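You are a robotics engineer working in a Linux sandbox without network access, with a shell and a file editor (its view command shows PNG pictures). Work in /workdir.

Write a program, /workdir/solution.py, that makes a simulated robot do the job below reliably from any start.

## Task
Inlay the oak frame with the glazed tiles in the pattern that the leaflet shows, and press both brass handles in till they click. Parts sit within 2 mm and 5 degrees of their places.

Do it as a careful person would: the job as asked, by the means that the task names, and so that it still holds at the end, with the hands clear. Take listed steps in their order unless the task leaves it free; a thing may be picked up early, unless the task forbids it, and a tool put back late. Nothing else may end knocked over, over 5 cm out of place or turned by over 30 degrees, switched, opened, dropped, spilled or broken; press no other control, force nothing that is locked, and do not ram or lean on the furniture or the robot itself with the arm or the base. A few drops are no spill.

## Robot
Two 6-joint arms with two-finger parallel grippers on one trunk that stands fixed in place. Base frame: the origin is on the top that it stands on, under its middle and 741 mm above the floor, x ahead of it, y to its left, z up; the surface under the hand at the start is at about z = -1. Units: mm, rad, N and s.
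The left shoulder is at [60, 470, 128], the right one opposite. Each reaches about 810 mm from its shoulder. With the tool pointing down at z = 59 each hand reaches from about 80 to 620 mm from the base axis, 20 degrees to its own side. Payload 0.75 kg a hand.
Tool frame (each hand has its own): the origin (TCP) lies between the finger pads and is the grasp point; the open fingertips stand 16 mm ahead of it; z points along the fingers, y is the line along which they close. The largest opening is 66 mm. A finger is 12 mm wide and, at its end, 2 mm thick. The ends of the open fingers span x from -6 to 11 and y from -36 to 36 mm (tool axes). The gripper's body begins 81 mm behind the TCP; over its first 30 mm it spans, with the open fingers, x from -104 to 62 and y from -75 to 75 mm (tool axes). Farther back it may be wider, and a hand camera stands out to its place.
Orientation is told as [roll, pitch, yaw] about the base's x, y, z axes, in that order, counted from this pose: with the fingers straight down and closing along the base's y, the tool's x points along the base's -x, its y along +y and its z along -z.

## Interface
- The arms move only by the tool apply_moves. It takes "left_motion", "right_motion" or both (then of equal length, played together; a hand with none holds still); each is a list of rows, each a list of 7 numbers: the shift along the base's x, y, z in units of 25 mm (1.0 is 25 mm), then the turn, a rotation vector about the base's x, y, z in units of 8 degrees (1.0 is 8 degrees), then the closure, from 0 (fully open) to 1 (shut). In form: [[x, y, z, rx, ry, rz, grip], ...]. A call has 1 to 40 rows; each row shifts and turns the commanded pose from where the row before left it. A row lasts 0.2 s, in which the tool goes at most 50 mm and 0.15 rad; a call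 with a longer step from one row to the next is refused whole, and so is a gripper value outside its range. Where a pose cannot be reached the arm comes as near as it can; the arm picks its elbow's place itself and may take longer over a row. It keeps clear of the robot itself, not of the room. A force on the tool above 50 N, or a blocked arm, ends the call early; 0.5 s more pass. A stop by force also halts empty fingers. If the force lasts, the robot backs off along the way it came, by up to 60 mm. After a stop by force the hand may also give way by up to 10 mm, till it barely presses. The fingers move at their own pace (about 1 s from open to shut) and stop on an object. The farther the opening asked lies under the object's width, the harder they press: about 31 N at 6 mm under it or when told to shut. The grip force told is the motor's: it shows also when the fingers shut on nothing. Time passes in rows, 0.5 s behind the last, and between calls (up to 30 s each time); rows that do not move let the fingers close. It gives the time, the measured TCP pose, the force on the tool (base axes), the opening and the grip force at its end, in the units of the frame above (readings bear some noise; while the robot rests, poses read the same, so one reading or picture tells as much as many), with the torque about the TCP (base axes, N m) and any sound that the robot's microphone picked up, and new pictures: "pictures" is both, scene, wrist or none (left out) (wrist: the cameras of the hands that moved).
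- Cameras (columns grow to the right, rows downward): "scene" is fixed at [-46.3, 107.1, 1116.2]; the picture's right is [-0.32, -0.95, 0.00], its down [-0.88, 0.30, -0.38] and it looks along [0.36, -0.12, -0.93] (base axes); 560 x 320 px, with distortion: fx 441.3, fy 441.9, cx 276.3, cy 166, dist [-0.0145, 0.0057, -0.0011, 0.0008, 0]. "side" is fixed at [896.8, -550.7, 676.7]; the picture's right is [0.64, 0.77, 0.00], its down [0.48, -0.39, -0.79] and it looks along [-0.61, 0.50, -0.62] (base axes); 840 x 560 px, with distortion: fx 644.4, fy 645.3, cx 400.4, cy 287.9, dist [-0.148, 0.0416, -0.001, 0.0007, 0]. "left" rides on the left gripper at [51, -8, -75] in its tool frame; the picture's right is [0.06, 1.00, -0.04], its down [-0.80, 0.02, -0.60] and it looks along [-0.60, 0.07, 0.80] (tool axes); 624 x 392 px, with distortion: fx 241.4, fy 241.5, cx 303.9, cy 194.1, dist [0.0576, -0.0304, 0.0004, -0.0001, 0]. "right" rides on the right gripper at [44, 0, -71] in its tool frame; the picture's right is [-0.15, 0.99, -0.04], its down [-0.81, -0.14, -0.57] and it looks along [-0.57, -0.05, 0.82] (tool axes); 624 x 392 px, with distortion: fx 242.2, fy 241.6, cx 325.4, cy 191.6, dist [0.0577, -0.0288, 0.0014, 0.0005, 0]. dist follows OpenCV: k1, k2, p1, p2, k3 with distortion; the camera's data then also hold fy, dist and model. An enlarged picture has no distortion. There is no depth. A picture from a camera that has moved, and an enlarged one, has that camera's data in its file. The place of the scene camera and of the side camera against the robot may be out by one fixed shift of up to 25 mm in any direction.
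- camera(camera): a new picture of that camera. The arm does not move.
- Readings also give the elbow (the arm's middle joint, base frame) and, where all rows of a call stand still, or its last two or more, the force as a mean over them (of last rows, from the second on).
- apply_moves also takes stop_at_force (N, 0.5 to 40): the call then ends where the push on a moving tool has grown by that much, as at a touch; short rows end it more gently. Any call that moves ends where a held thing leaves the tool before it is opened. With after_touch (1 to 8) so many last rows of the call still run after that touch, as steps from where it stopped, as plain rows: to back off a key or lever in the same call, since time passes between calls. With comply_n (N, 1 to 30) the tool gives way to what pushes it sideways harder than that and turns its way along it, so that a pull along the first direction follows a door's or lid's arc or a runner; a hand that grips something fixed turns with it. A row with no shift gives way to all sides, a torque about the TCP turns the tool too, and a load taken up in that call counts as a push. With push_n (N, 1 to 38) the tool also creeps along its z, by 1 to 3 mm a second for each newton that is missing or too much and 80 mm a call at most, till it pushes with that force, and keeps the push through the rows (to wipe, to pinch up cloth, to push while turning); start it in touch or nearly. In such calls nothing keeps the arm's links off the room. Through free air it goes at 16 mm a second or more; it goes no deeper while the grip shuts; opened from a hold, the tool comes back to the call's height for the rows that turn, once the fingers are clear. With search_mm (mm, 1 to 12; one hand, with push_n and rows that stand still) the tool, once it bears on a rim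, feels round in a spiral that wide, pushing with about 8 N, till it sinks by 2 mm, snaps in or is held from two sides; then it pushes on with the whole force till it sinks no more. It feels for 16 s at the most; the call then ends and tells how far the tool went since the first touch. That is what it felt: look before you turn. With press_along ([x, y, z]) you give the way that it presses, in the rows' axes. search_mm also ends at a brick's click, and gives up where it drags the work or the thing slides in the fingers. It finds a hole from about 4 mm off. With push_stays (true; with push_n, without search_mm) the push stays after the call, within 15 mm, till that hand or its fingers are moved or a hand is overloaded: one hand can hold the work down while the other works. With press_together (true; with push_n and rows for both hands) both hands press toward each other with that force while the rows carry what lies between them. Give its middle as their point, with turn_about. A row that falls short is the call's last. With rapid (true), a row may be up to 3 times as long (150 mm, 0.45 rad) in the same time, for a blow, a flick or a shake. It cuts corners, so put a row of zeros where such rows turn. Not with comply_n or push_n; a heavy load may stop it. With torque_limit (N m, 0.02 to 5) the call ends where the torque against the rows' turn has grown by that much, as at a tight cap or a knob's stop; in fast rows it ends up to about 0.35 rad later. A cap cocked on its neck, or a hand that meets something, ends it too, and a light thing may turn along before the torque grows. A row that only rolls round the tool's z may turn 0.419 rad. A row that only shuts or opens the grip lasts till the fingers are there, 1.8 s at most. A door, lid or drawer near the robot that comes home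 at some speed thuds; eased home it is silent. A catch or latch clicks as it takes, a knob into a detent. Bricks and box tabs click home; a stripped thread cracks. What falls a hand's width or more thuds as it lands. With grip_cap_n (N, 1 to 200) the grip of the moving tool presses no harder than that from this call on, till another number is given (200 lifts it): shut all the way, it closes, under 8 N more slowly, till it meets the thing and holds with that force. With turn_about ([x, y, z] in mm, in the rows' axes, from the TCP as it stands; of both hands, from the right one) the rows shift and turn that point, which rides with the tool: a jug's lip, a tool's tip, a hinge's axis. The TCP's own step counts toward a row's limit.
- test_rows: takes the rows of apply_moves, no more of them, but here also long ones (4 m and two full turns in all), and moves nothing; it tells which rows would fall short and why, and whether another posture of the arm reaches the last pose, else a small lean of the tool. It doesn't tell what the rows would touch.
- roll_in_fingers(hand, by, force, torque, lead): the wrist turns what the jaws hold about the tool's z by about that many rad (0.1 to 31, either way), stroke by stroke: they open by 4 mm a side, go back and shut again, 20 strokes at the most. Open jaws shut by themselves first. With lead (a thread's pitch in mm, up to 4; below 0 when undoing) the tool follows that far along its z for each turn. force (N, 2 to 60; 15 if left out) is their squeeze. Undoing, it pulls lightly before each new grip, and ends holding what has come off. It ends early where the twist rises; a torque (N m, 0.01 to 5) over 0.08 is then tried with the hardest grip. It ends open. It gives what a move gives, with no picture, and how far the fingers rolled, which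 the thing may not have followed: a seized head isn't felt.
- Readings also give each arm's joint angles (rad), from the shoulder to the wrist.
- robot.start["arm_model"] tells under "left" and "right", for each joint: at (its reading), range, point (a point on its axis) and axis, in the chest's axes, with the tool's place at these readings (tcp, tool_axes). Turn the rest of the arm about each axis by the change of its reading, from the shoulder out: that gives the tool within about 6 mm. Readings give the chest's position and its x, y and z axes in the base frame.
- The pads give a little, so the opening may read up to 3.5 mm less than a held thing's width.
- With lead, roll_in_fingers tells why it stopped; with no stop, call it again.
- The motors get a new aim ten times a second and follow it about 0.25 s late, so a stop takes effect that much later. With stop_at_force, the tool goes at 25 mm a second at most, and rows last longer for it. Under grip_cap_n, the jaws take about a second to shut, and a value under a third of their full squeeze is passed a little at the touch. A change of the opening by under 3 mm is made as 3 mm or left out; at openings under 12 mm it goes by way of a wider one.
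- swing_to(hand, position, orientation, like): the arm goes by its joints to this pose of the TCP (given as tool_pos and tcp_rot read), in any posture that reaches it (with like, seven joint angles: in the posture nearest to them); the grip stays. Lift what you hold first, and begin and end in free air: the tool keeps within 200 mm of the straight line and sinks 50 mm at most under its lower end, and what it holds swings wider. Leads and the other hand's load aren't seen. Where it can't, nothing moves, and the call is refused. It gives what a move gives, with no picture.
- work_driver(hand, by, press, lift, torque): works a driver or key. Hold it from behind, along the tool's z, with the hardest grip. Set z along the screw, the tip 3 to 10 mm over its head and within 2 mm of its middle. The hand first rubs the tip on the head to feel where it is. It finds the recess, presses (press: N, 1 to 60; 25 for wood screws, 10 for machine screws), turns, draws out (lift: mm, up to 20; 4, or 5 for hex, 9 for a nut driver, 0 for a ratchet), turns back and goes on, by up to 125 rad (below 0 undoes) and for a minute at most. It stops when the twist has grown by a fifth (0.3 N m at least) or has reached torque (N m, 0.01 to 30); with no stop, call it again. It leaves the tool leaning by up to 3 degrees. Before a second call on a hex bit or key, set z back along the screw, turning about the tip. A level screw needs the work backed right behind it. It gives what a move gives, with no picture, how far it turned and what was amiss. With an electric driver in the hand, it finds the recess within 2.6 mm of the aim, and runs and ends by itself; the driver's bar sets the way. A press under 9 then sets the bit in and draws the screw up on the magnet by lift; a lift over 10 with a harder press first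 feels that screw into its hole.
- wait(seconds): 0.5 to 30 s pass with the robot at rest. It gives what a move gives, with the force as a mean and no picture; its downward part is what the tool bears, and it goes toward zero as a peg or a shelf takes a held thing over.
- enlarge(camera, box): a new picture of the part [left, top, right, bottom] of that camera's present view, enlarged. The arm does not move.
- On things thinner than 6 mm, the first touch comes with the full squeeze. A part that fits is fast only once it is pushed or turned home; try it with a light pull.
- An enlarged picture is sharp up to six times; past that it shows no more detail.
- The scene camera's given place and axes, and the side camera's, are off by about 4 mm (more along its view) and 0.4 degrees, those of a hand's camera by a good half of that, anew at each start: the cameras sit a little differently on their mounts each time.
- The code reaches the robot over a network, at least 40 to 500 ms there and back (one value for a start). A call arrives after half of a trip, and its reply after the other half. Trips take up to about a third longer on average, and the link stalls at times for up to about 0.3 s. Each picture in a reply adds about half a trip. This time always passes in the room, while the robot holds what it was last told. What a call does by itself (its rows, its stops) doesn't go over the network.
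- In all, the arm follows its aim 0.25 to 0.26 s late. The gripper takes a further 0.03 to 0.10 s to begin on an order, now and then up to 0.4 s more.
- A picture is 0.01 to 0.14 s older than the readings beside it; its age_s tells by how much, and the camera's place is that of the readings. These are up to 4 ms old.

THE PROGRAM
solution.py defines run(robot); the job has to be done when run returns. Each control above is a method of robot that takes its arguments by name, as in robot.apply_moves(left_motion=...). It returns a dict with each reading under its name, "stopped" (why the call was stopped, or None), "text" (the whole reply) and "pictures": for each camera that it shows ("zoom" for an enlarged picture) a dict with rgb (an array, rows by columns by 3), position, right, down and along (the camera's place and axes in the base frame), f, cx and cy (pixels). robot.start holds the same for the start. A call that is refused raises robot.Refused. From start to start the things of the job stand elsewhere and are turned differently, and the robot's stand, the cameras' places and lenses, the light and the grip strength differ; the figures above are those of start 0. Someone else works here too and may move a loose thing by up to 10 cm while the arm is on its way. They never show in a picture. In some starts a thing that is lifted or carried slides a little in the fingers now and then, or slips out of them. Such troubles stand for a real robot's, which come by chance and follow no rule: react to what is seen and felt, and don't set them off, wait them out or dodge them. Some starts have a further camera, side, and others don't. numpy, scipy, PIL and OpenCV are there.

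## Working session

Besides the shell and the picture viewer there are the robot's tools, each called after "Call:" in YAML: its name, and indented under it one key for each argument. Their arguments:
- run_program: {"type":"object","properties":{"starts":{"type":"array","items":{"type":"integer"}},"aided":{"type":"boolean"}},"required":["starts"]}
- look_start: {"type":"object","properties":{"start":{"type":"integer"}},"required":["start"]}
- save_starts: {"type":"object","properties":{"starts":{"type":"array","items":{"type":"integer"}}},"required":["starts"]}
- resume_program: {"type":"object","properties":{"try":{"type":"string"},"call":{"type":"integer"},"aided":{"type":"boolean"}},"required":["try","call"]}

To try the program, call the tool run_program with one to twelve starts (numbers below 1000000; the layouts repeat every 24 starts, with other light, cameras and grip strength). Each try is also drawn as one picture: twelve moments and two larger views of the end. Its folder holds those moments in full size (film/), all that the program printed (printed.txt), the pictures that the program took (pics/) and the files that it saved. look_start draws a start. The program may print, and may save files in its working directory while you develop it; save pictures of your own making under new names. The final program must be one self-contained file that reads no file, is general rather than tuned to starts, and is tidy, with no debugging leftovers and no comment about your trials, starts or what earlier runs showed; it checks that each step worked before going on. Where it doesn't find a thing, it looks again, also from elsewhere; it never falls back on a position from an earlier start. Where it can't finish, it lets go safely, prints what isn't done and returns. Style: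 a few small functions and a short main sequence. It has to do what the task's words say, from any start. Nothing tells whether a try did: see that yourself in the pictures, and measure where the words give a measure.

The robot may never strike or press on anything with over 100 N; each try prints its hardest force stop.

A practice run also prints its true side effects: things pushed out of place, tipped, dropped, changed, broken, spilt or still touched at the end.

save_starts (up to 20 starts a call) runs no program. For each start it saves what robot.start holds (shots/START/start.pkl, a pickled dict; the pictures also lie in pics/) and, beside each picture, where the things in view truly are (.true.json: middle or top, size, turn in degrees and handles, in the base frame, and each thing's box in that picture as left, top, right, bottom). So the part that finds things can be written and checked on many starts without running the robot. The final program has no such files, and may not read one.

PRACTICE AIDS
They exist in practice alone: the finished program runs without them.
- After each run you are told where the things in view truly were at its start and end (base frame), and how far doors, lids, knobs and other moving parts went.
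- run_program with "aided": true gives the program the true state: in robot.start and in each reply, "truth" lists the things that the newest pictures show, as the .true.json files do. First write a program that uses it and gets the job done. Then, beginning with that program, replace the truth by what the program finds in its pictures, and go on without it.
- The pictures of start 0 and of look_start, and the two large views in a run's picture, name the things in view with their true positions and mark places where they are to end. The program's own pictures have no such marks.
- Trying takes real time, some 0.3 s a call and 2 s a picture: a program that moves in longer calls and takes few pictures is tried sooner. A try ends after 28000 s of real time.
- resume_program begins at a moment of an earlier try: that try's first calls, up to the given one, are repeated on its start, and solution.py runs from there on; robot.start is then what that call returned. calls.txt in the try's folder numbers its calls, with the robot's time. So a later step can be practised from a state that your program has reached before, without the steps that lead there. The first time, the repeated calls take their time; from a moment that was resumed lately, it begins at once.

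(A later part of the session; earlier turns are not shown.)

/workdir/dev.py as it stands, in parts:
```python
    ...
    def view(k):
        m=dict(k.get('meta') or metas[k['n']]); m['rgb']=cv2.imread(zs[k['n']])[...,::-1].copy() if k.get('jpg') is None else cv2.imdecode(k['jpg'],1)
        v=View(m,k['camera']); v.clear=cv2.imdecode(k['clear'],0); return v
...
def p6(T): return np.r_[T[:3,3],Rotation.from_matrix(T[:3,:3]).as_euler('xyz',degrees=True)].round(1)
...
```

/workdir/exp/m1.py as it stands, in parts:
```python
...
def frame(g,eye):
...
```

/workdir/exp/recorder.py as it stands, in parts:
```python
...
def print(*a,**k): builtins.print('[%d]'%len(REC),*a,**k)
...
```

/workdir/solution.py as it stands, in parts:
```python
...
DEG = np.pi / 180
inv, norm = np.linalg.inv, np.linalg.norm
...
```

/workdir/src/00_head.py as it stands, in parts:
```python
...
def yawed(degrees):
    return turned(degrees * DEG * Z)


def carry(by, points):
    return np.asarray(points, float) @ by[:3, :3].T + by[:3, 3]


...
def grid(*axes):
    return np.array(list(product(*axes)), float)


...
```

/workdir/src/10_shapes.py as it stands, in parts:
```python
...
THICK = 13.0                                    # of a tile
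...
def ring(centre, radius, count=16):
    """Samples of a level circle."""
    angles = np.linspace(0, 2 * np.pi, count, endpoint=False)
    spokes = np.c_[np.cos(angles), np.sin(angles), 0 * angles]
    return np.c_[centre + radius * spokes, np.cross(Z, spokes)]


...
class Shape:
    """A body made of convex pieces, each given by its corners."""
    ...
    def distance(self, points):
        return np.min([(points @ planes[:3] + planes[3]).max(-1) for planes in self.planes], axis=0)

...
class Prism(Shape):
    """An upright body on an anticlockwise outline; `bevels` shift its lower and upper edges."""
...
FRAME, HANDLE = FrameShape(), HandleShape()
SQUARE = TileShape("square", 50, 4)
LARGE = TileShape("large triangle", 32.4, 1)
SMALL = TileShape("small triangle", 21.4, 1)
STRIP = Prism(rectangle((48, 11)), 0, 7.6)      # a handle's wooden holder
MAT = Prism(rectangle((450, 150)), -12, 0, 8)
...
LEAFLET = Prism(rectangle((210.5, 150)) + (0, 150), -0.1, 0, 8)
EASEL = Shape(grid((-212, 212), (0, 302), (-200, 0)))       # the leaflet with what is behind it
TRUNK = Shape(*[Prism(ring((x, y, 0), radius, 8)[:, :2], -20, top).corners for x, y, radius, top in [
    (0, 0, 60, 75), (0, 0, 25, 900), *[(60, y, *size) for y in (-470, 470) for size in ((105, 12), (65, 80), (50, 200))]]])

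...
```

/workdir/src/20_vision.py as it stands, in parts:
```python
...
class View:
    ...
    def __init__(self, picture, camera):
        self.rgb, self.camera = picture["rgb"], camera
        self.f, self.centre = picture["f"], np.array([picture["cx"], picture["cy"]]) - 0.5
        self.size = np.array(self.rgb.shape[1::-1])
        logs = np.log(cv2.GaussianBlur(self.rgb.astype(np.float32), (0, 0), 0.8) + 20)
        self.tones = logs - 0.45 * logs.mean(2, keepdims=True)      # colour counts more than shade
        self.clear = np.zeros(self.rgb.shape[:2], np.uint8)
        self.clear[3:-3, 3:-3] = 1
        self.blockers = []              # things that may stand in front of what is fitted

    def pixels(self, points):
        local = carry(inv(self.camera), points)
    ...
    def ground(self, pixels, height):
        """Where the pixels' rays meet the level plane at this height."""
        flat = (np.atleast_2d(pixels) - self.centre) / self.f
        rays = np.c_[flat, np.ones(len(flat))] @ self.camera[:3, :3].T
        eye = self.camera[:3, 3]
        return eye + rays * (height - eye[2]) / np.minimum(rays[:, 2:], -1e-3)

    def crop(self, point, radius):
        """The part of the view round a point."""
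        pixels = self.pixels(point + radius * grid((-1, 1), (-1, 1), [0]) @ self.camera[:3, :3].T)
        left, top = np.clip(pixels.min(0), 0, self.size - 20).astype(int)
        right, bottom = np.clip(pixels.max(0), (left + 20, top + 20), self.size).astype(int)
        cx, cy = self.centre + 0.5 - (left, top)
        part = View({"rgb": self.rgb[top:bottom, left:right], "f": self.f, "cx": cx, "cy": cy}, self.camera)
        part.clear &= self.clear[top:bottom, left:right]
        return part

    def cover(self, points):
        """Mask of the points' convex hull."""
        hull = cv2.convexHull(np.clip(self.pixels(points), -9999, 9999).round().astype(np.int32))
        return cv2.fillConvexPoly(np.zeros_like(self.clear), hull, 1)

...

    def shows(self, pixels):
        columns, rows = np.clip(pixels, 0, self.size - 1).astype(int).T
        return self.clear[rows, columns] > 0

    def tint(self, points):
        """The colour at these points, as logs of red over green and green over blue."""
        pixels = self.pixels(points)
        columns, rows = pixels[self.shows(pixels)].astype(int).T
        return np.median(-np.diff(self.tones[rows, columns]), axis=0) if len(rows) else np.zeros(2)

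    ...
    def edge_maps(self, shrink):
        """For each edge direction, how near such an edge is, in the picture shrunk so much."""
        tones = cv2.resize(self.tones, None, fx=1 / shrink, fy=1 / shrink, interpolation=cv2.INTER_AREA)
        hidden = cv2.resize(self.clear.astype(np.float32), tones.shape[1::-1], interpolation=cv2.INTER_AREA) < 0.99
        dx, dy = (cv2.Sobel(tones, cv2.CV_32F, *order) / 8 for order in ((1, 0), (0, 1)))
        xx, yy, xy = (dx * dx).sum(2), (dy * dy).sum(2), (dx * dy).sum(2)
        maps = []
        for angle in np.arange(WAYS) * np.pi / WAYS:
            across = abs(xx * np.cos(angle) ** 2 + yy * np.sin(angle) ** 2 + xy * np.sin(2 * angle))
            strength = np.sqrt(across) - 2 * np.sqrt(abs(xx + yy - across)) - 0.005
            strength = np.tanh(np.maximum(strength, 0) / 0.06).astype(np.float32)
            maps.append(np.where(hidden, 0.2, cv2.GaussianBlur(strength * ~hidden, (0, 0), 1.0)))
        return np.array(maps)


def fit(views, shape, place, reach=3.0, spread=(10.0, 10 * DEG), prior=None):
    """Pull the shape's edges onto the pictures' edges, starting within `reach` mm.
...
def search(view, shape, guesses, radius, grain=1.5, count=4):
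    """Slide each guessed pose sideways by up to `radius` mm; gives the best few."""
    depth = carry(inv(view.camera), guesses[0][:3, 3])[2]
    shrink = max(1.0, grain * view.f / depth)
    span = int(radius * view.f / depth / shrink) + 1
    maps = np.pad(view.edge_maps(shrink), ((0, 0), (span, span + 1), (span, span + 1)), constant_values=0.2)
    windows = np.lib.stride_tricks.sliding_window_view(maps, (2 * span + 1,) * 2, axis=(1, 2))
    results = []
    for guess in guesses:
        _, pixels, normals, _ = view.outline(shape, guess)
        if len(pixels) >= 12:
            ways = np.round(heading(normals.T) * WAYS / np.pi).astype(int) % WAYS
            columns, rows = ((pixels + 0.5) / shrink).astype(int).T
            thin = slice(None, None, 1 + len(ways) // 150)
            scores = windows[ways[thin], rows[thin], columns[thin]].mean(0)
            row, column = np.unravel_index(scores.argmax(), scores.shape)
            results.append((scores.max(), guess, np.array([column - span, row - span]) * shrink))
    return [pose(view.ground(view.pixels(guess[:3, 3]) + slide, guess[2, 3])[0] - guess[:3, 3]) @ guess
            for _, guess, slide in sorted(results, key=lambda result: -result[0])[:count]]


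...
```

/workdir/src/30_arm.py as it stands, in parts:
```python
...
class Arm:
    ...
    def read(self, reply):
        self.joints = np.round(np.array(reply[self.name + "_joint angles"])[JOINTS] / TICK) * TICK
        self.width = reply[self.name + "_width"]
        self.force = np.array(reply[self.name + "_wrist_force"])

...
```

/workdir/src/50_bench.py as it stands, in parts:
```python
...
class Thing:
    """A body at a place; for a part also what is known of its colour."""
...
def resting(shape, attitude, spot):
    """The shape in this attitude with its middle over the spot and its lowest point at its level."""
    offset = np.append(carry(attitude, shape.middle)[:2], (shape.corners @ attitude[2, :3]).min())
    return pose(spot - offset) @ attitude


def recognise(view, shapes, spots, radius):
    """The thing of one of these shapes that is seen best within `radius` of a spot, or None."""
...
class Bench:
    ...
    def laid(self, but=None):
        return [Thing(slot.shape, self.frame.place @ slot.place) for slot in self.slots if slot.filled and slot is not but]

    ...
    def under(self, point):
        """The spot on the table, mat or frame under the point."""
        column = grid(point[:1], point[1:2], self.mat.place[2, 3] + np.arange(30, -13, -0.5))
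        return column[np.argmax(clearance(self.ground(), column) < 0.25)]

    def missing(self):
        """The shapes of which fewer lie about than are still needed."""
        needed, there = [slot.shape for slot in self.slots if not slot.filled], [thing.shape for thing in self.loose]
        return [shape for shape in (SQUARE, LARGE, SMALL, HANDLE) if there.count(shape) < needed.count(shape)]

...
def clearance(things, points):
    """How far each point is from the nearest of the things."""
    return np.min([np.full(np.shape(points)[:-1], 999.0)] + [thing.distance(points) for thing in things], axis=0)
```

```bash
cd /workdir && cat src/30_arm.py src/40_calib.py
```

```text
# ---------------------------------------------------------------- the arms

JOINTS = [0, 1, 3, 4, 5, 6]             # the readings that belong to real joints
TICK = 2 * np.pi / 4096                 # step of a joint's encoder
OPEN = 66.0
BODY = [grid((-35, 0, 35), (-75, -38, 0, 38, 75), (-81, -125)),        # rails
        grid((-104, -75, -45), (-25, 0, 25), (-81, -110, -145)),       # bracket
        grid((40, 62), (-22, 22), (-62, -100)),                        # camera
        grid((-40, 40), (-40, 40), (-160, -200, -240))]                # wrist


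def fingers(opening):
    """Points on both fingers in the tool frame."""
    x, y, back = grid((-1, 0, 1), (0, 1), (0, 3, 7, 12, 20, 32, 60)).T
    finger = np.c_[x * (5 + 0.23 * back), opening / 2 + y * (2 + 0.4 * back), -back]
    return [TIP + finger * (1, side, 1) for side in (-1, 1)]


class Arm:
    """An arm with its camera. Its poses are true ones, corrected by `zero` and `mount`."""

    def __init__(self, robot, name):
        self.robot, self.name, self.side = robot, name, 1 if name == "left" else -1
        model, chest = robot.start["arm_model"][name], np.round(robot.start["chest position"])
        self.rest, self.range = np.array(model["at"])[JOINTS], np.array(model["range"])[JOINTS]
        self.axes = unit(np.array(model["axis"])[JOINTS])
        self.pivots = np.array(model["point"])[JOINTS] + chest
        self.tool = pose(model["tcp"] + chest, Rotation.from_matrix(np.array(model["tool_axes"]).T).as_rotvec())
        self.zero = np.zeros(6)         # true joint angles less their readings
        self.lag = np.zeros((2, 6))     # learnt part of the joints' lag, going down and going up
        self.camera = Camera(robot, name)
        self.read(robot.wait(seconds=0.5))
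        self.mount = inv(self.pose) @ camera_pose(self.camera.whole)
        self.opening = self.width
        self.aim = None                 # joint angles of the commanded pose, where known

    def read(self, reply):
        self.joints = np.round(np.array(reply[self.name + "_joint angles"])[JOINTS] / TICK) * TICK
        self.width = reply[self.name + "_width"]
        self.force = np.array(reply[self.name + "_wrist_force"])

    def chain(self, joints):
        """Tool pose, joint axes and points on them at these joint angles."""
        link, axes, pivots = np.eye(4), [], []
        for axis, pivot, angle in zip(self.axes, self.pivots, joints - self.rest):
            axes.append(link[:3, :3] @ axis)
            pivots.append(carry(link, pivot))
            swing = turned(axis * angle)
            swing[:3, 3] = pivot - swing[:3, :3] @ pivot
            link = link @ swing
        return link @ self.tool, np.array(axes), np.array(pivots)

    def pose_at(self, joints):
        return self.chain(joints + self.zero)[0]

    @property
    def pose(self):
        return self.pose_at(self.joints)

    def solve(self, goal, near=None):
        """Joint readings that put the tool at the goal, or None if it is out of reach."""
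        wrist = carry(goal @ inv(self.tool), self.pivots[4]) - self.pivots[1]
        if not 130 < norm(wrist) < (590 if near is None else 606):
            return None
        joints = near
        if near is None:
            bend = 2 * np.arccos(norm(wrist) / 606)
            joints = np.array([-heading(wrist), np.arccos(unit(wrist)[2]) - bend / 2 - 0.2, bend + 0.2, 0, 0, 0])
            turn = inv(self.chain(joints)[0]) @ goal
            joints[3:] = -heading(turn[:, 2]), np.arccos(turn[2, 2].clip(-1, 1)), -heading(turn[2] * (-1, 1, 1, 1))
            if joints[4] < 0.35:
                return None
        for _ in range(25):
            tool, axes, pivots = self.chain(joints + self.zero)
            error = between(tool, goal) * (1, 1, 1, 200, 200, 200)
            if abs(error).max() < 0.02:
                if near is None:
                    joints[5] = (joints[5] + np.pi) % (2 * np.pi) - np.pi
                margin = 0.15 if near is None else 0.04
                inside = (self.range[:, 0] + margin < joints) & (joints < self.range[:, 1] - margin)
                return joints if inside.all() and joints[2] > 0.2 else None
            slopes = np.c_[np.cross(axes, tool[:3, 3] - pivots), 200 * axes]
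            change = np.linalg.solve(slopes @ slopes.T + np.eye(6), slopes @ error)
            joints = joints + change / max(1, abs(change).max() / 0.5)
        return None

    def anchor(self):
        """Make the commanded pose known by commanding the pose that the arm has."""
        self.aim = self.joints - self.sag(self.joints, np.zeros(6))
        tool = self.chain(self.aim)[0]
        angles = Rotation.from_matrix((tool @ DOWN)[:3, :3]).as_euler("xyz")
        self.read(self.robot.swing_to(hand=self.name, position=tool[:3, 3].tolist(), orientation=angles.tolist(),
                                      like=np.insert(self.aim, 2, 0).tolist()))

    def sag(self, joints, way):
        """How far weight and friction keep the joints from their aim as they move this way."""
        pivots = self.chain(joints)[2]
        outward = np.r_[np.cos(joints[0]), np.sin(joints[0]) * self.axes[0, 2], 0]
        load = (0.0076 * (pivots[2] - pivots[1]) + 0.011 * (pivots[4] - pivots[1])) @ outward
        weight = np.array([0, 3 * load, 6.5, 0, 0, 0]) / 1000 + self.lag.mean(0)
        friction = np.array([2.2, 5 + 1.5 * abs(load), 8, 3.7, 4, 3]) / 1000 + (self.lag[0] - self.lag[1]) / 2
        return weight - way * friction

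    def rows(self, aims, start):
        tools = [self.chain(joints)[0] for joints in [start, *aims]]
        closure = float(np.clip(1 - self.opening / OPEN, 0, 1))
        return [(between(a, b) / np.repeat([25, 8 * DEG], 3)).tolist() + [closure] for a, b in zip(tools, tools[1:])]

    def send(self, aims, **options):
        """Command these joint aims one after the other; gives the last reply."""
        for first in range(0, len(aims), 40):
            batch = aims[first:first + 40]
            reply = self.robot.apply_moves(**{self.name + "_motion": self.rows(batch, self.aim)}, **options)
            self.read(reply)
            self.aim = batch[-1]
            if reply["stopped"]:
                self.anchor()
                raise Trouble(f"the {self.name} arm was stopped: {reply['stopped']}")
        return reply

    def follow(self, path, free=True):
        """Take the joints along the path, each aimed so far ahead that it does move."""
        aims, last, way = [], self.joints, None
        for joints in path:
            way = np.sign(joints - last) * (abs(joints - last) > 3e-4)
            if not aims and len(path) > 1:
                aims.append(last - self.sag(last, 0.6 * way))
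            aims.append(joints - self.sag(joints, way))
            last = joints
        far = abs(path[-1] - [self.joints, *path][max(0, len(path) - 2)]) > 0.006
        reply = self.send(self.paced(aims))
        if abs(self.joints - path[-1]).max() > 0.12:
            self.anchor()
            raise Trouble(f"the {self.name} arm fell short")
        if free:
            miss = np.clip(self.joints - path[-1], -0.008, 0.008)
            self.lag += 0.2 * miss * far * np.array([way < 0, way > 0])
        return reply

    def paced(self, aims):
        """The aims with more put in between where a step would be too long for a row."""
        result = []
        for start, end in zip([self.aim, *aims], aims):
            change = between(self.chain(start)[0], self.chain(end)[0])
            steps = int(max(norm(change[:3]) / 46, norm(change[3:]) / 0.146)) + 1
            result += list(np.linspace(start, end, steps + 1)[1:])
        return result

    def path(self, goals, near):
        result = []
        for goal in goals:
            near = self.solve(goal, near)
            if near is None:
                raise Trouble(f"out of the {self.name} arm's reach")
            result.append(near)
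        return result

    def straight(self, goal, start, stride=25.0):
        """Joint path along a straight line, `stride` mm a row."""
        here = self.pose_at(start)
        change = between(here, goal)
        steps = int(max(norm(change[:3]) / stride, norm(change[3:]) / 0.12)) + 1
        return self.path([moved(here, change * (step + 1) / steps) for step in range(steps)], start)

    def move(self, goal, stride=25.0, free=True):
        return self.follow(self.straight(goal, self.joints, stride), free)

    def route(self, goal, height):
        """Joint path up to `height` at least, across to over the goal and down to it."""
        start, end = (raised(tool, max(0, height - tool[2, 3])) for tool in (self.pose, goal))
        path, last = self.straight(start, self.joints), self.solve(end)
        if last is None:
            raise Trouble(f"out of the {self.name} arm's reach")
        first = path[-1]
        tools = [self.pose_at(joints) for joints in np.linspace(first, last, 7)]
        swing = 6 * max(norm(between(a, b)[3:]) for a, b in zip(tools, tools[1:]))
        steps = int(max(norm(end[:3, 3] - start[:3, 3]) / 40, swing / 0.135)) + 1
        for share in np.linspace(0, 1, steps + 1)[1:]:
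            joints = first + share * (last - first)
            tool = self.pose_at(joints)
            tool[:3, 3] = start[:3, 3] + share * (end[:3, 3] - start[:3, 3])
            outward = tool[:2, 3] - self.pivots[0, :2]
            tool[:2, 3] += unit(outward) * max(0, 230 - norm(outward)) * np.sin(share * np.pi)
            path += self.path([tool], joints)
        return path + (self.straight(goal, last) if end[2, 3] > goal[2, 3] else [])

    def travel(self, goal, height):
        self.follow(self.route(goal, height))

    def settle(self, goal, within=0.6, tries=10):
        """Bring the tool to rest at the goal; the wrist alone takes out the last sideways error."""
        extra = np.zeros(6)
        for _ in range(tries):
            tool, axes, pivots = self.chain(self.joints + self.zero)
            error = between(tool, goal)
            level = abs(error[:3] @ tool[:3, 2]) < within + 0.3 and norm(np.cross(error[3:], tool[:3, 2])) < DEG
            if level and norm(np.cross(error[:3], tool[:3, 2])) < within and abs(error[3:] @ tool[:3, 2]) < within * DEG:
                return True
            if level and abs(self.joints[4]) > 0.5:
                slopes = np.c_[np.cross(axes, tool[:3, 3] - pivots), 20 * axes][3:]
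                change = np.r_[0, 0, 0, np.linalg.lstsq(slopes.T, error * np.repeat([1, 20], 3), rcond=None)[0]]
            else:
                change = self.path([goal], self.joints)[0] - self.joints
            before = self.joints
            self.follow([before + (change + np.sign(change) * extra) * (abs(change) > 0.001)], free=False)
            extra = (extra + TICK) * (self.joints == before) * (abs(change) > 0.001)
        return False

    def grip(self, opening):
        """Open or shut the fingers to this opening and wait till they are there."""
        waits = 1 + int(abs(opening - self.width) / 14)
        self.opening = opening
        return self.send([self.aim] * waits)

    def look(self, points=None, margin=0.0):
        return self.masked(self.camera.look(self.pose @ self.mount, points, margin))

    def masked(self, view, pieces=()):
        for piece in [*fingers(self.width), *pieces]:
            view.hide(carry(self.pose, np.vstack([piece + shift for shift in grid(*[(-0.7, 0.7)] * 3)])))
        return view

    def park(self):
        spot = pose((190, self.side * 680, 200), self.side * Z) @ DOWN
        if norm(between(self.pose, spot)[:3]) > 30:
            self.travel(spot, 150)
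# ---------------------------------------------------------------- calibration on the frame

def find_frame(scene):
    """The frame's pose as the scene camera sees it from its given place."""
    middle = np.array([330.0, 0, 20])
    view = scene.look(camera_pose(scene.whole), middle + grid((-190, 190), (-290, 290), [0]))
    guesses = [pose(middle + rise * Z, yaw * DEG * Z) for yaw in range(60, 121, 2) for rise in (-20, 20)]
    place, found = best_fit([view], FRAME, search(view, FRAME, guesses, 150, 2), reach=10, spread=(50, DEG))
    if found < 0.5:
        raise Trouble("the frame was not found")
    view = scene.look(view.camera, carry(place, FRAME.corners), 10)
    return fit([view], FRAME, place, 4, (30, 30, 30, 0.2 * DEG, 0.2 * DEG, DEG),
               pose(place[:3, 3], heading(place[:, 0]) * Z))[0]


def sight_frame(view, frame):
    """The frame's pose in the camera's own axes, where the camera may be some degrees out."""
    maps = view.edge_maps(2)
    turns = Rotation.from_rotvec(grid(np.arange(-9, 9.1, 0.6), np.arange(-9, 9.1, 0.6), np.arange(-9, 9.1, 1.5)) * DEG)
    guesses = []
    for shift in 14 * np.vstack([0 * Z, np.eye(3), -np.eye(3)]):
        points, _, normals, _ = view.outline(FRAME, pose(shift) @ frame)
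        thin = slice(None, None, 1 + len(points) // 150)
        ways = np.round(heading(normals[thin].T) * WAYS / np.pi).astype(int) % WAYS
        local = carry(inv(view.camera), points[thin]) @ turns.inv().as_matrix()
        pixels = (view.centre + view.f * local[..., :2] / local[..., 2:]) / 2
        pixels = np.clip(pixels, 0, view.size // 2 - 1).astype(int)
        best = turns[maps[ways, pixels[..., 1], pixels[..., 0]].sum(1).argmax()]
        guesses.append(view.camera @ turned(best.as_rotvec()) @ inv(view.camera) @ pose(shift) @ frame)
    place, found = best_fit([view], FRAME, guesses, reach=7, spread=(50, 20 * DEG))
    return inv(view.camera) @ place if found > 0.5 else None


def adjust(arms, mounts, sightings, frame):
    """Fit joint zeros, camera mounts and the frame's pose to the sightings; gives that pose."""
    spread = np.r_[np.tile(np.r_[np.array([1, 1, 1, 3, 3, 3]) * DEG, [2.5] * 3, [0.3 * DEG] * 3], 2), 20, 20, 20, DEG]

    def errors(values):
        for arm, mount, own in zip(arms, mounts, (values * spread)[:24].reshape(2, 12)):
            arm.zero, arm.mount = own[:6], moved(mount, own[6:])
        place = moved(frame, np.insert((values * spread)[24:], 3, (0, 0)))
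        misses = [between(arm.pose_at(joints) @ arm.mount @ seen, place) / np.repeat([0.4, 0.15 * DEG], 3)
                  for arm, joints, seen in sightings]
        return np.concatenate([values, *misses])

    values = least_squares(errors, np.zeros(len(spread)), loss="soft_l1", f_scale=2, max_nfev=25).x
    print('   rms',errors(values)[28:].reshape(-1,6).std(0).round(2),(values*spread)[24:].round(2)) #DEV
    errors(values)
    return moved(frame, np.insert((values * spread)[24:], 3, (0, 0)))


def calibrate(arms, frame):
    """Let both hands view the frame in several postures, to learn where they truly are."""
    mounts, sightings = [arm.mount for arm in arms], []
    rough = frame = pose(frame[:3, 3], heading(frame[:, 0]) * Z)
    for arm in arms:
        # distance, offset to the arm's side, then yaw, pitch and roll in degrees
        for distance, aside, yaw, pitch, roll in [
                (170, 50, 70, -10, 0), (130, 40, 0, 0, 0), (110, 50, -40, 10, 20), (120, 40, 20, 0, 35),
                (110, 30, 90, -30, 0), (70, 60, 100, 5, 0), (110, 60, 130, 0, -25), (70, 70, 180, 0, 0)]:
            target = frame[:3, 3] + arm.side * aside * Y
            tool = pose(target, -arm.side * yaw * DEG * Z) @ turned(np.array([-arm.side * roll, pitch, 0]) * DEG)
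            tool = tool @ DOWN @ pose(-distance * Z)
            if arm.solve(tool) is not None:
                arm.travel(tool, 0)
                seen = sight_frame(arm.look(), frame)
                print(arm.name,distance,yaw,seen is not None,between(arm.pose,tool).round(2)) #DEV
                if seen is not None:
                    sightings.append((arm, arm.joints, seen))
                    frame = adjust(arms, mounts, sightings, rough)
        arm.park()
        if sum(sighting[0] is arm for sighting in sightings) < 4:
            raise Trouble(f"the {arm.name} hand does not see the frame")
    return frame
```

```bash
cd /workdir && cat src/50_bench.py exp/e_scan.py exp/t_survey.py; ls exp runs | head -80
```

```text
# ---------------------------------------------------------------- what lies where

class Thing:
    """A body at a place; for a part also what is known of its colour."""

    def __init__(self, shape, place):
        self.shape, self.place = shape, place
        self.tint, self.seen_close, self.failures = np.zeros(2), False, 0

    @property
    def middle(self):
        return carry(self.place, self.shape.middle)

    @property
    def colour(self):
        red, yellow = self.tint
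        if self.shape is HANDLE:
            return "brass"
        if self.shape is SMALL or (self.shape is SQUARE and red - yellow / 2 > 0.25):
            return "red"
        if self.shape is SQUARE and red < -0.12:
            return "teal"
        return "yellow" if yellow > 0.55 else "white"

    def distance(self, points):
        return self.shape.distance(carry(inv(self.place), points))


class Slot:
    """A part's place in the frame."""

    def __init__(self, colour, shape, place):
        self.colour, self.shape, self.place, self.filled = colour, shape, place, False

    def __str__(self):
        return f"{self.colour} {self.shape.name} at {self.place[:2, 3].round()}"


def resting(shape, attitude, spot):
    """The shape in this attitude with its middle over the spot and its lowest point at its level."""
    offset = np.append(carry(attitude, shape.middle)[:2], (shape.corners @ attitude[2, :3]).min())
    return pose(spot - offset) @ attitude


def recognise(view, shapes, spots, radius):
    """The thing of one of these shapes that is seen best within `radius` of a spot, or None."""
    best, thing = 0.62, None
    for rare in (0, 1):
        for shape in shapes:
            guesses = [resting(shape, yawed(yaw) @ attitude, spot) for spot in spots for attitude in shape.attitudes[rare]
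                       for yaw in range(0, 360 // (len(shape.twins) if attitude[2, 2] == 1 else 1), 6 + 3 * rare)]
            guesses = search(view, shape, guesses, radius) if guesses else []
            for tilt in (20 * DEG,) if rare else (DEG / 4, 15 * DEG):
                place, found = best_fit([view], shape, guesses, reach=4, spread=(10, 10, 4, tilt, tilt, 10 * DEG))
                print('      ', getattr(shape, 'name', 'strip'), rare, round(found, 2)) if VERBOSE else 0 #DEV
                found -= 0.04 * (rare + (tilt > DEG)) + 0.06 * (shape is SMALL)
                if found > best:
                    best, thing = found, Thing(shape, place)
                    thing.tint = view.tint(carry(place, shape.face))
                    thing.score = found #DEV
        if best > 0.8:
            break
    return thing


class Bench:
    """The frame, the loose parts and all that the hands have to keep clear of."""

    def __init__(self, frame, view):
        guesses = [raised(frame, -BOARD) @ yawed(yaw) for yaw in np.arange(-8, 8.1, 0.5)]
        mat, found = best_fit([view], MAT, search(view, MAT, guesses, 120, 2.5), reach=8,
                              spread=(20, 20, 0.01, 1e-4, 1e-4, DEG))
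        guesses = [mat @ pose((0, -175, MAT.bottom)) @ yawed(yaw) @ turned(60 * DEG * X) for yaw in range(170, 191)]
        leaflet, shown = best_fit([view], LEAFLET, search(view, LEAFLET, guesses, 100, 2.5), reach=10,
                                  spread=(20, 20, 0.1, DEG, DEG, 3 * DEG))
        if min(found, shown) < 0.35:
            raise Trouble("the mat or the leaflet was not found")
        self.frame, self.mat = Thing(FRAME, frame), Thing(MAT, mat)
        self.furniture = [Thing(EASEL, leaflet), Thing(TRUNK, np.eye(4))]
        self.slots = [Slot(colour, shape, place) for colour, shape, places in STEPS for place in places]
        self.loose = []

    def laid(self, but=None):
        return [Thing(slot.shape, self.frame.place @ slot.place) for slot in self.slots if slot.filled and slot is not but]

    def ground(self):
        return [Thing(TABLE, self.mat.place), self.mat, self.frame] + self.laid()

    def obstacles(self, but=None):
        return self.ground() + self.furniture + [thing for thing in self.loose if thing is not but]

    def under(self, point):
        """The spot on the table, mat or frame under the point."""
        column = grid(point[:1], point[1:2], self.mat.place[2, 3] + np.arange(30, -13, -0.5))
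        return column[np.argmax(clearance(self.ground(), column) < 0.25)]

    def missing(self):
        """The shapes of which fewer lie about than are still needed."""
        needed, there = [slot.shape for slot in self.slots if not slot.filled], [thing.shape for thing in self.loose]
        return [shape for shape in (SQUARE, LARGE, SMALL, HANDLE) if there.count(shape) < needed.count(shape)]

    def leads(self, view):
        """A map of the view's edges that nothing known accounts for."""
        level = self.mat.place[2, 3]
        tones = cv2.GaussianBlur(view.tones, (0, 0), 1)
        edges = np.hypot(*[norm(cv2.Sobel(tones, cv2.CV_32F, *order), axis=2) for order in ((1, 0), (0, 1))]) / 8
        pixels = np.indices(view.size).T.reshape(-1, 2)
        reach = abs(view.ground(pixels, level)[:, :2] - (330, 0)) < (330, 660)
        edges *= view.clear * reach.all(1).reshape(edges.shape)
        known = [carry(self.furniture[0].place, LEAFLET.corners), *TRUNK.pieces]
        known += [carry(self.mat.place, [a, b, a + MAT.bottom * Z, b + MAT.bottom * Z]) for a, b, _ in MAT.sides]
        known += [carry(thing.place, piece) for thing in self.loose + self.laid() for piece in thing.shape.pieces]
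        edges *= 1 - cv2.dilate(np.max([view.cover(points) for points in known], axis=0), np.ones((11, 11)))
        edges *= 1 - 0.7 * cv2.dilate(view.cover(carry(self.frame.place, FRAME.corners)), np.ones((11, 11)))
        return edges

    def survey(self, view):
        """Follow up the strongest leads in the view till all parts are found."""
        leads, wood = self.leads(view), view.tint(carry(self.frame.place, FRAME.face))
        for _ in range(70):
            if not self.missing() and sum(thing.shape is STRIP for thing in self.loose) >= 2:
                break
            pixel = cv2.minMaxLoc(cv2.blur(leads, (25, 25)))[3]
            spot = self.under(view.ground(pixel, self.mat.place[2, 3] + THICK / 2)[0])
            thing = recognise(view.crop(spot, 110), (SQUARE, LARGE, SMALL, HANDLE, STRIP), [spot], 40)
            print('   lead', spot.round(), thing and (getattr(thing.shape, 'name', 'strip'), p6(thing.place), round(thing.score, 2), thing.tint)) if VERBOSE else 0 #DEV
            cv2.circle(leads, pixel, 20, 0, -1)
            if thing is None or clearance(self.loose + self.laid(), carry(thing.place, thing.shape.face)).min() < -0.5:
                continue
            if self.frame.distance(thing.middle) > THICK or norm(thing.tint - wood) > 0.2:
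                self.loose.append(thing)
                for piece in thing.shape.pieces:
                    leads *= 1 - cv2.dilate(view.cover(carry(thing.place, piece)), np.ones((15, 15)))
                    view.hide(carry(thing.place, piece))


def clearance(things, points):
    """How far each point is from the nearest of the things."""
    return np.min([np.full(np.shape(points)[:-1], 999.0)] + [thing.distance(points) for thing in things], axis=0)
def run(robot):
    arms=[Arm(robot,'left'),Arm(robot,'right')]; scene=Camera(robot,'scene')
    for a in arms: a.anchor(); a.park()
    seen=find_frame(scene); print(seen)
    frame=calibrate(arms,seen); print(frame)
    for a in arms: print(a.zero/DEG,a.mount[:3,3],a.lag*1000)
    keep('cal',frame=frame,seen=seen,arms={a.name:(a.zero,a.mount) for a in arms})
    keep('scan',scene.scan(frame@inv(seen)@camera_pose(scene.whole),4))
    for a in arms:
        a.travel(pose((400,a.side*370,220),.45*Y)@DOWN,150); keep('hscan',a.camera.scan(a.pose@a.mount,2),arm=a.name,tool=a.pose)
        a.travel(pose((440,a.side*130,130),0*Y)@DOWN,100); keep('handles',a.camera.scan(a.pose@a.mount,2),arm=a.name,tool=a.pose)
        ts=[t for t in robot.start['truth'] if t['centre'][1]*a.side>120 and t['centre'][0]>200 and t['centre'][0]<480]
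        ts.sort(key=lambda t:-t.get('tilt',0)-3*(t['centre'][2]<frame[2,3]-10))
        for t in ts[:5]:
            c=np.array(t['centre']); tool=pose(c+70*Z,heading(c-a.pivots[0])*Z)@DOWN
            if a.solve(tool) is None: continue
            a.travel(tool,0); keep('tile',a.look([c],55),arm=a.name,tool=a.pose,truth=t)
        a.park()
import sys; sys.path.insert(0,"/workdir")
from dev import *
import dev
from multiprocessing import Pool
def go(run):
    st,rec,K,view=load(run); fr=K[0]['frame']; v=view([k for k in K if k['tag']=='scan'][0]); t=time.time()
    n=[0]; r0=recognise
    def spy(*a): n[0]+=1; return r0(*a)
    dev.recognise=spy
    b=Bench(fr,v); b.survey(v)
    o=[f"{(t_.colour[0]+t_.shape.name[:2]) if t_.shape is not STRIP else 'st'}{round(t_.score*100)}"+('/%d'%(np.arccos(t_.place[2,2])/DEG) if t_.place[2,2]<.99 else '') for t_ in b.loose]
    print(run[-3:],n[0],'%.0fs'%(time.time()-t),len(b.loose),[s.name for s in b.missing()],' '.join(sorted(o,key=lambda s:s[1:3]+s[0])))
    v.clear[:]=1; v.rgb=draw(v,[(t.shape,t.place) for t in b.loose],col=(255,0,255))[...,::-1]
    pickle.dump([(getattr(t.shape,'name','strip'),t.place,t.tint) for t in b.loose],open('tmp/loose_%s.pkl'%run,'wb'))
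    return topview(v,fr[2,3],(20,620),(-600,600),.8)
runs=sys.argv[1:]
if len(runs)==1: dev.VERBOSE=1
cv2.setNumThreads(1)
with Pool(2) as p: ims=p.map(go,runs)
mont(ims[:6],2,960)
if ims[6:]: mont(ims[6:12],2,960,'tmp/b.png')
exp:
an1.py
an2.py
an3.py
base.py
cal.py
e_geom.py
e_scan.py
fitfinger.py
fitgeo.py
fittile.py
m1.py
m2.py
meas.py
recorder.py
t_survey.py

runs:
003_start1
004_start0
005_start0
006_start0
007_start12
008_start0
008_start20
009_start0
011_start0
012_start24
012_start25
012_start26
012_start27
012_start28
012_start29
012_start30
012_start31
012_start32
012_start33
012_start34
012_start35
```

View /workdir/tmp/a.png

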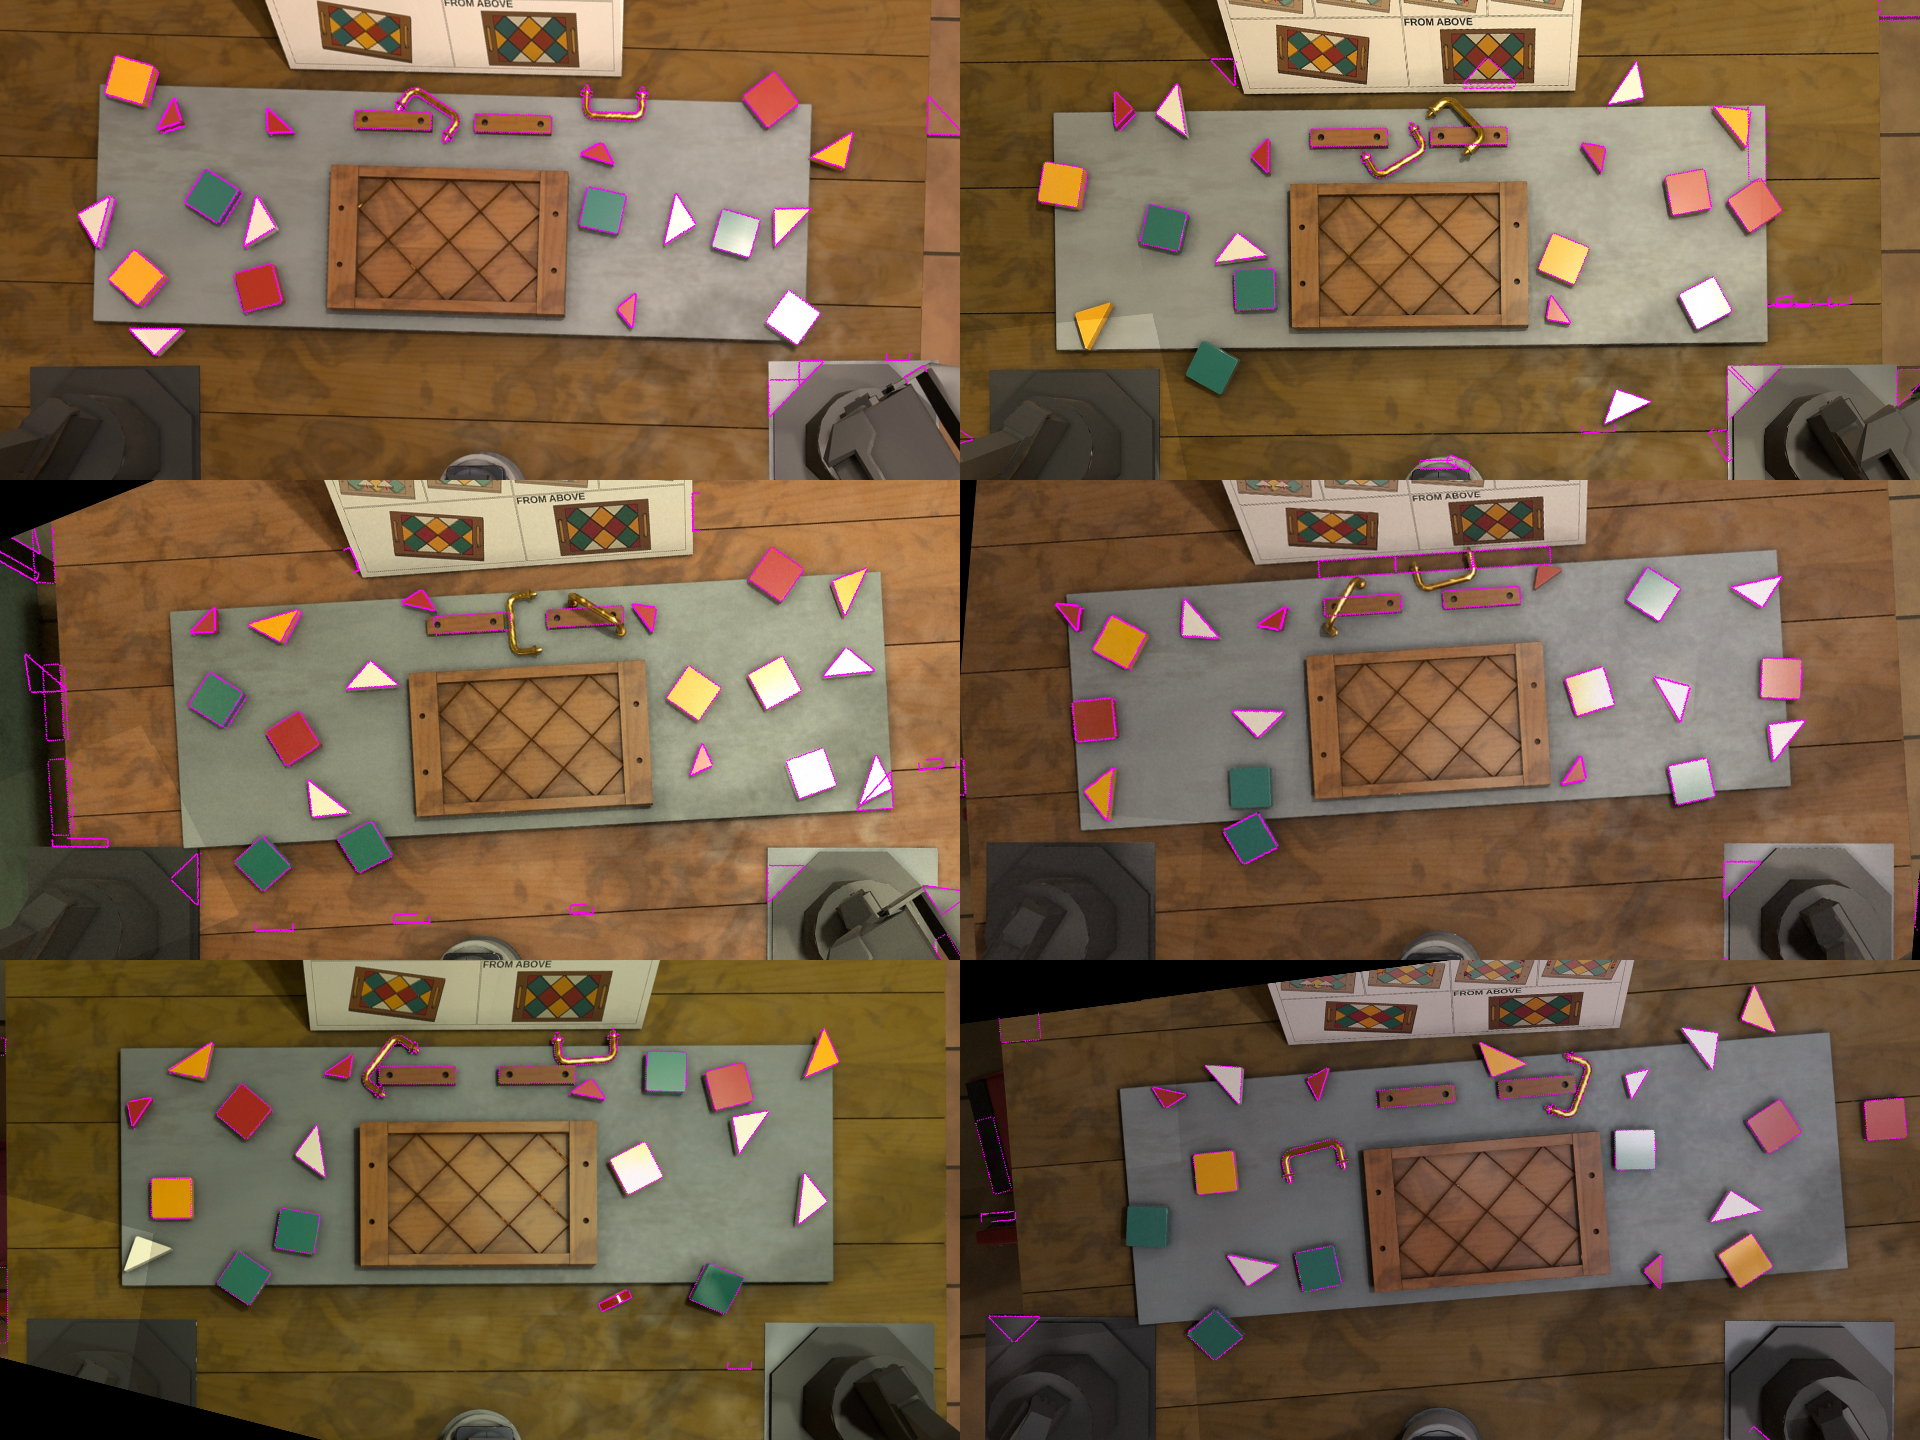

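View /workdir/start0/pics/000_side.png

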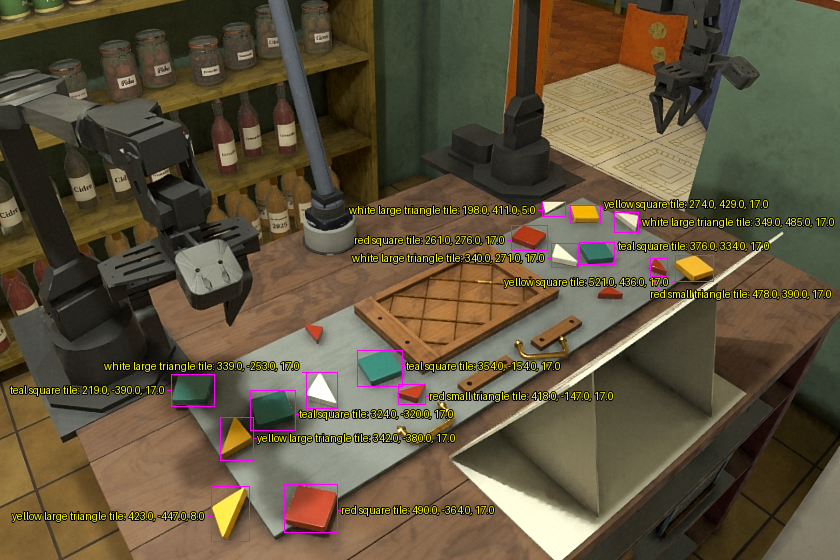

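```bash
cd /workdir && python3 - <<'E'
import re
p='src/10_shapes.py'; s=open(p).read()
s=s.replace('''TRUNK = Shape(*[Prism(ring((x, y, 0), radius, 8)[:, :2], -20, top).corners for x, y, radius, top in [
    (0, 0, 60, 75), (0, 0, 25, 900), *[(60, y, *size) for y in (-470, 470) for size in ((105, 12), (65, 80), (50, 200))]]])''',
'''TRUNK = Shape(*[grid((-140, 166), (y - 108, y + 108), (-20, 8)) for y in (-470, 470)],
              *[Prism(ring((x, y, 0), radius, 8)[:, :2], -20, top).corners for x, y, radius, top in [
                  (0, 0, 60, 75), (0, 0, 25, 900), (60, -470, 65, 200), (60, 470, 65, 200)]])''')
open(p,'w').write(s)
p='src/20_vision.py'; s=open(p).read()
s=s.replace('''        self.blockers = []              # things that may stand in front of what is fitted
''','''        self.blockers = []              # things that may stand in front of what is fitted
        self.known = []                 # things that a search is to pass over
''')
s=s.replace('''        part.clear &= self.clear[top:bottom, left:right]
''','''        part.clear &= self.clear[top:bottom, left:right]
        part.known = self.known
''')
s=s.replace('''    def shows(self, pixels):''','''    def unknown(self):
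        """Mask of the clear pixels that no known thing accounts for."""
        covers = [self.cover(carry(thing.place, piece)) for thing in self.known for piece in thing.shape.pieces]
        return self.clear & ~cv2.dilate(np.max([0 * self.clear] + covers, axis=0), np.ones((7, 7)))

    def shows(self, pixels):''')
s=s.replace("hidden = cv2.resize(self.clear.astype(np.float32)","hidden = cv2.resize(self.unknown().astype(np.float32)")
open(p,'w').write(s)
p='src/50_bench.py'; s=open(p).read()
a=s.index('def recognise'); b=s.index('class Bench')
s=s[:a]+'''def recognise(view, shapes, spots, radius):
    """The unknown thing of one of these shapes that is seen best within `radius` of a spot, or None."""
    best, thing = 0.62, None
    for rare in (0, 1):
        for shape in shapes:
            guesses = [resting(shape, yawed(yaw) @ attitude, spot) for spot in spots for attitude in shape.attitudes[rare]
                       for yaw in range(0, 360 // (len(shape.twins) if attitude[2, 2] == 1 else 1), 6 + 3 * rare)]
            for guess, tilt in product(search(view, shape, guesses, radius), (DEG / 4, 20 * DEG)[rare:]):
                place, found = fit([view], shape, guess, 4, (10, 10, 4, tilt, tilt, 10 * DEG))
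                print('      ', getattr(shape, 'name', 'strip'), rare, round(found, 2)) if VERBOSE>1 else 0 #DEV
                found -= 0.03 * (rare + (tilt > DEG)) + 0.03 * (shape is SMALL) - 0.1 * (shape is HANDLE)
                if found > best and clearance(view.known, carry(place, shape.face)).min() > -0.5:
                    best, thing = found, Thing(shape, place)
                    thing.tint, thing.score = view.tint(carry(place, shape.face)), found
        if best > 0.88:
            break
    return thing


'''+s[b:]
a=s.index('    def leads'); b=s.index('def clearance')
s=s[:a]+'''    def leads(self, view):
        """A map of the view's edges, but for those of the furniture."""
        tones = cv2.GaussianBlur(view.tones, (0, 0), 1)
        edges = np.hypot(*[norm(cv2.Sobel(tones, cv2.CV_32F, *order), axis=2) for order in ((1, 0), (0, 1))]) / 8
        pixels = np.indices(view.size).T.reshape(-1, 2)
        reach = abs(view.ground(pixels, self.mat.place[2, 3])[:, :2] - (330, 0)) < (330, 660)
        known = [carry(self.furniture[0].place, LEAFLET.corners), *TRUNK.pieces]
        known += [carry(self.mat.place, [a, b, a + MAT.bottom * Z, b + MAT.bottom * Z]) for a, b, _ in MAT.sides]
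        edges *= 1 - cv2.dilate(np.max([view.cover(points) for points in known], axis=0), np.ones((11, 11)))
        edges *= 1 - 0.7 * cv2.dilate(view.cover(carry(self.frame.place, FRAME.corners)), np.ones((11, 11)))
        return edges * reach.all(1).reshape(edges.shape)

    def survey(self, view):
        """Follow up the strongest leads in the view till all parts are found."""
        leads, wood = self.leads(view), view.tint(carry(self.frame.place, FRAME.face))
        for _ in range(70):
            if not self.missing():
                break
            view.known = self.loose + self.laid()
            pixel = cv2.minMaxLoc(cv2.blur(leads * cv2.erode(view.unknown(), np.ones((9, 9))), (25, 25)))[3]
            cv2.circle(leads, pixel, 20, 0, -1)
            spot = self.under(view.ground(pixel, self.mat.place[2, 3] + THICK / 2)[0])
            thing = recognise(view.crop(spot, 110), (SQUARE, LARGE, SMALL, HANDLE, STRIP), [spot], 40)
            print('   lead', spot.round(), thing and (getattr(thing.shape, 'name', 'strip'), p6(thing.place), round(thing.score, 2), thing.tint)) if VERBOSE else 0 #DEV
            if thing and thing.score <= 0.8: self.rejects.append(thing) #DEV
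            if thing and thing.score > 0.8 and (self.frame.distance(thing.middle) > THICK or norm(thing.tint - wood) > 0.2):
                self.loose.append(thing)


'''+s[b:]
s=s.replace('''        needed, there = [slot.shape for slot in self.slots if not slot.filled], [thing.shape for thing in self.loose]
        return [shape for shape in (SQUARE, LARGE, SMALL, HANDLE) if there.count(shape) < needed.count(shape)]''',
'''        needed = [slot.shape for slot in self.slots if not slot.filled] + 2 * [STRIP]
        return {shape for shape in needed if sum(thing.shape is shape for thing in self.loose) < needed.count(shape)}''')
s=s.replace("        self.loose = []\n","        self.loose = []\n        self.rejects = [] #DEV\n")
open(p,'w').write(s)
p='src/20_vision.py'; s=open(p).read()
s=s.replace('''gives the best few."""
''','''gives the best few."""
    if not guesses:
        return []
''')
open(p,'w').write(s)
p='exp/t_survey.py'; s=open(p).read()
s=s.replace("    o=[f","    O=lambda L:[f").replace("for t_ in b.loose]","for t_ in L]; o=O(b.loose)").replace("[s.name for s in b.missing()]","[getattr(s,'name','strip') for s in b.missing()]").replace("s[1:3]+s[0])))","s[1:3]+s[0])),'| REJ',' '.join(O([r for r in b.rejects if r.score>.7])))")
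open(p,'w').write(s)
E
OMP_NUM_THREADS=1 python3 exp/t_survey.py 012_start{24,26,27,29,30,31,32,33,34,35}
```

```text
(no output)
```

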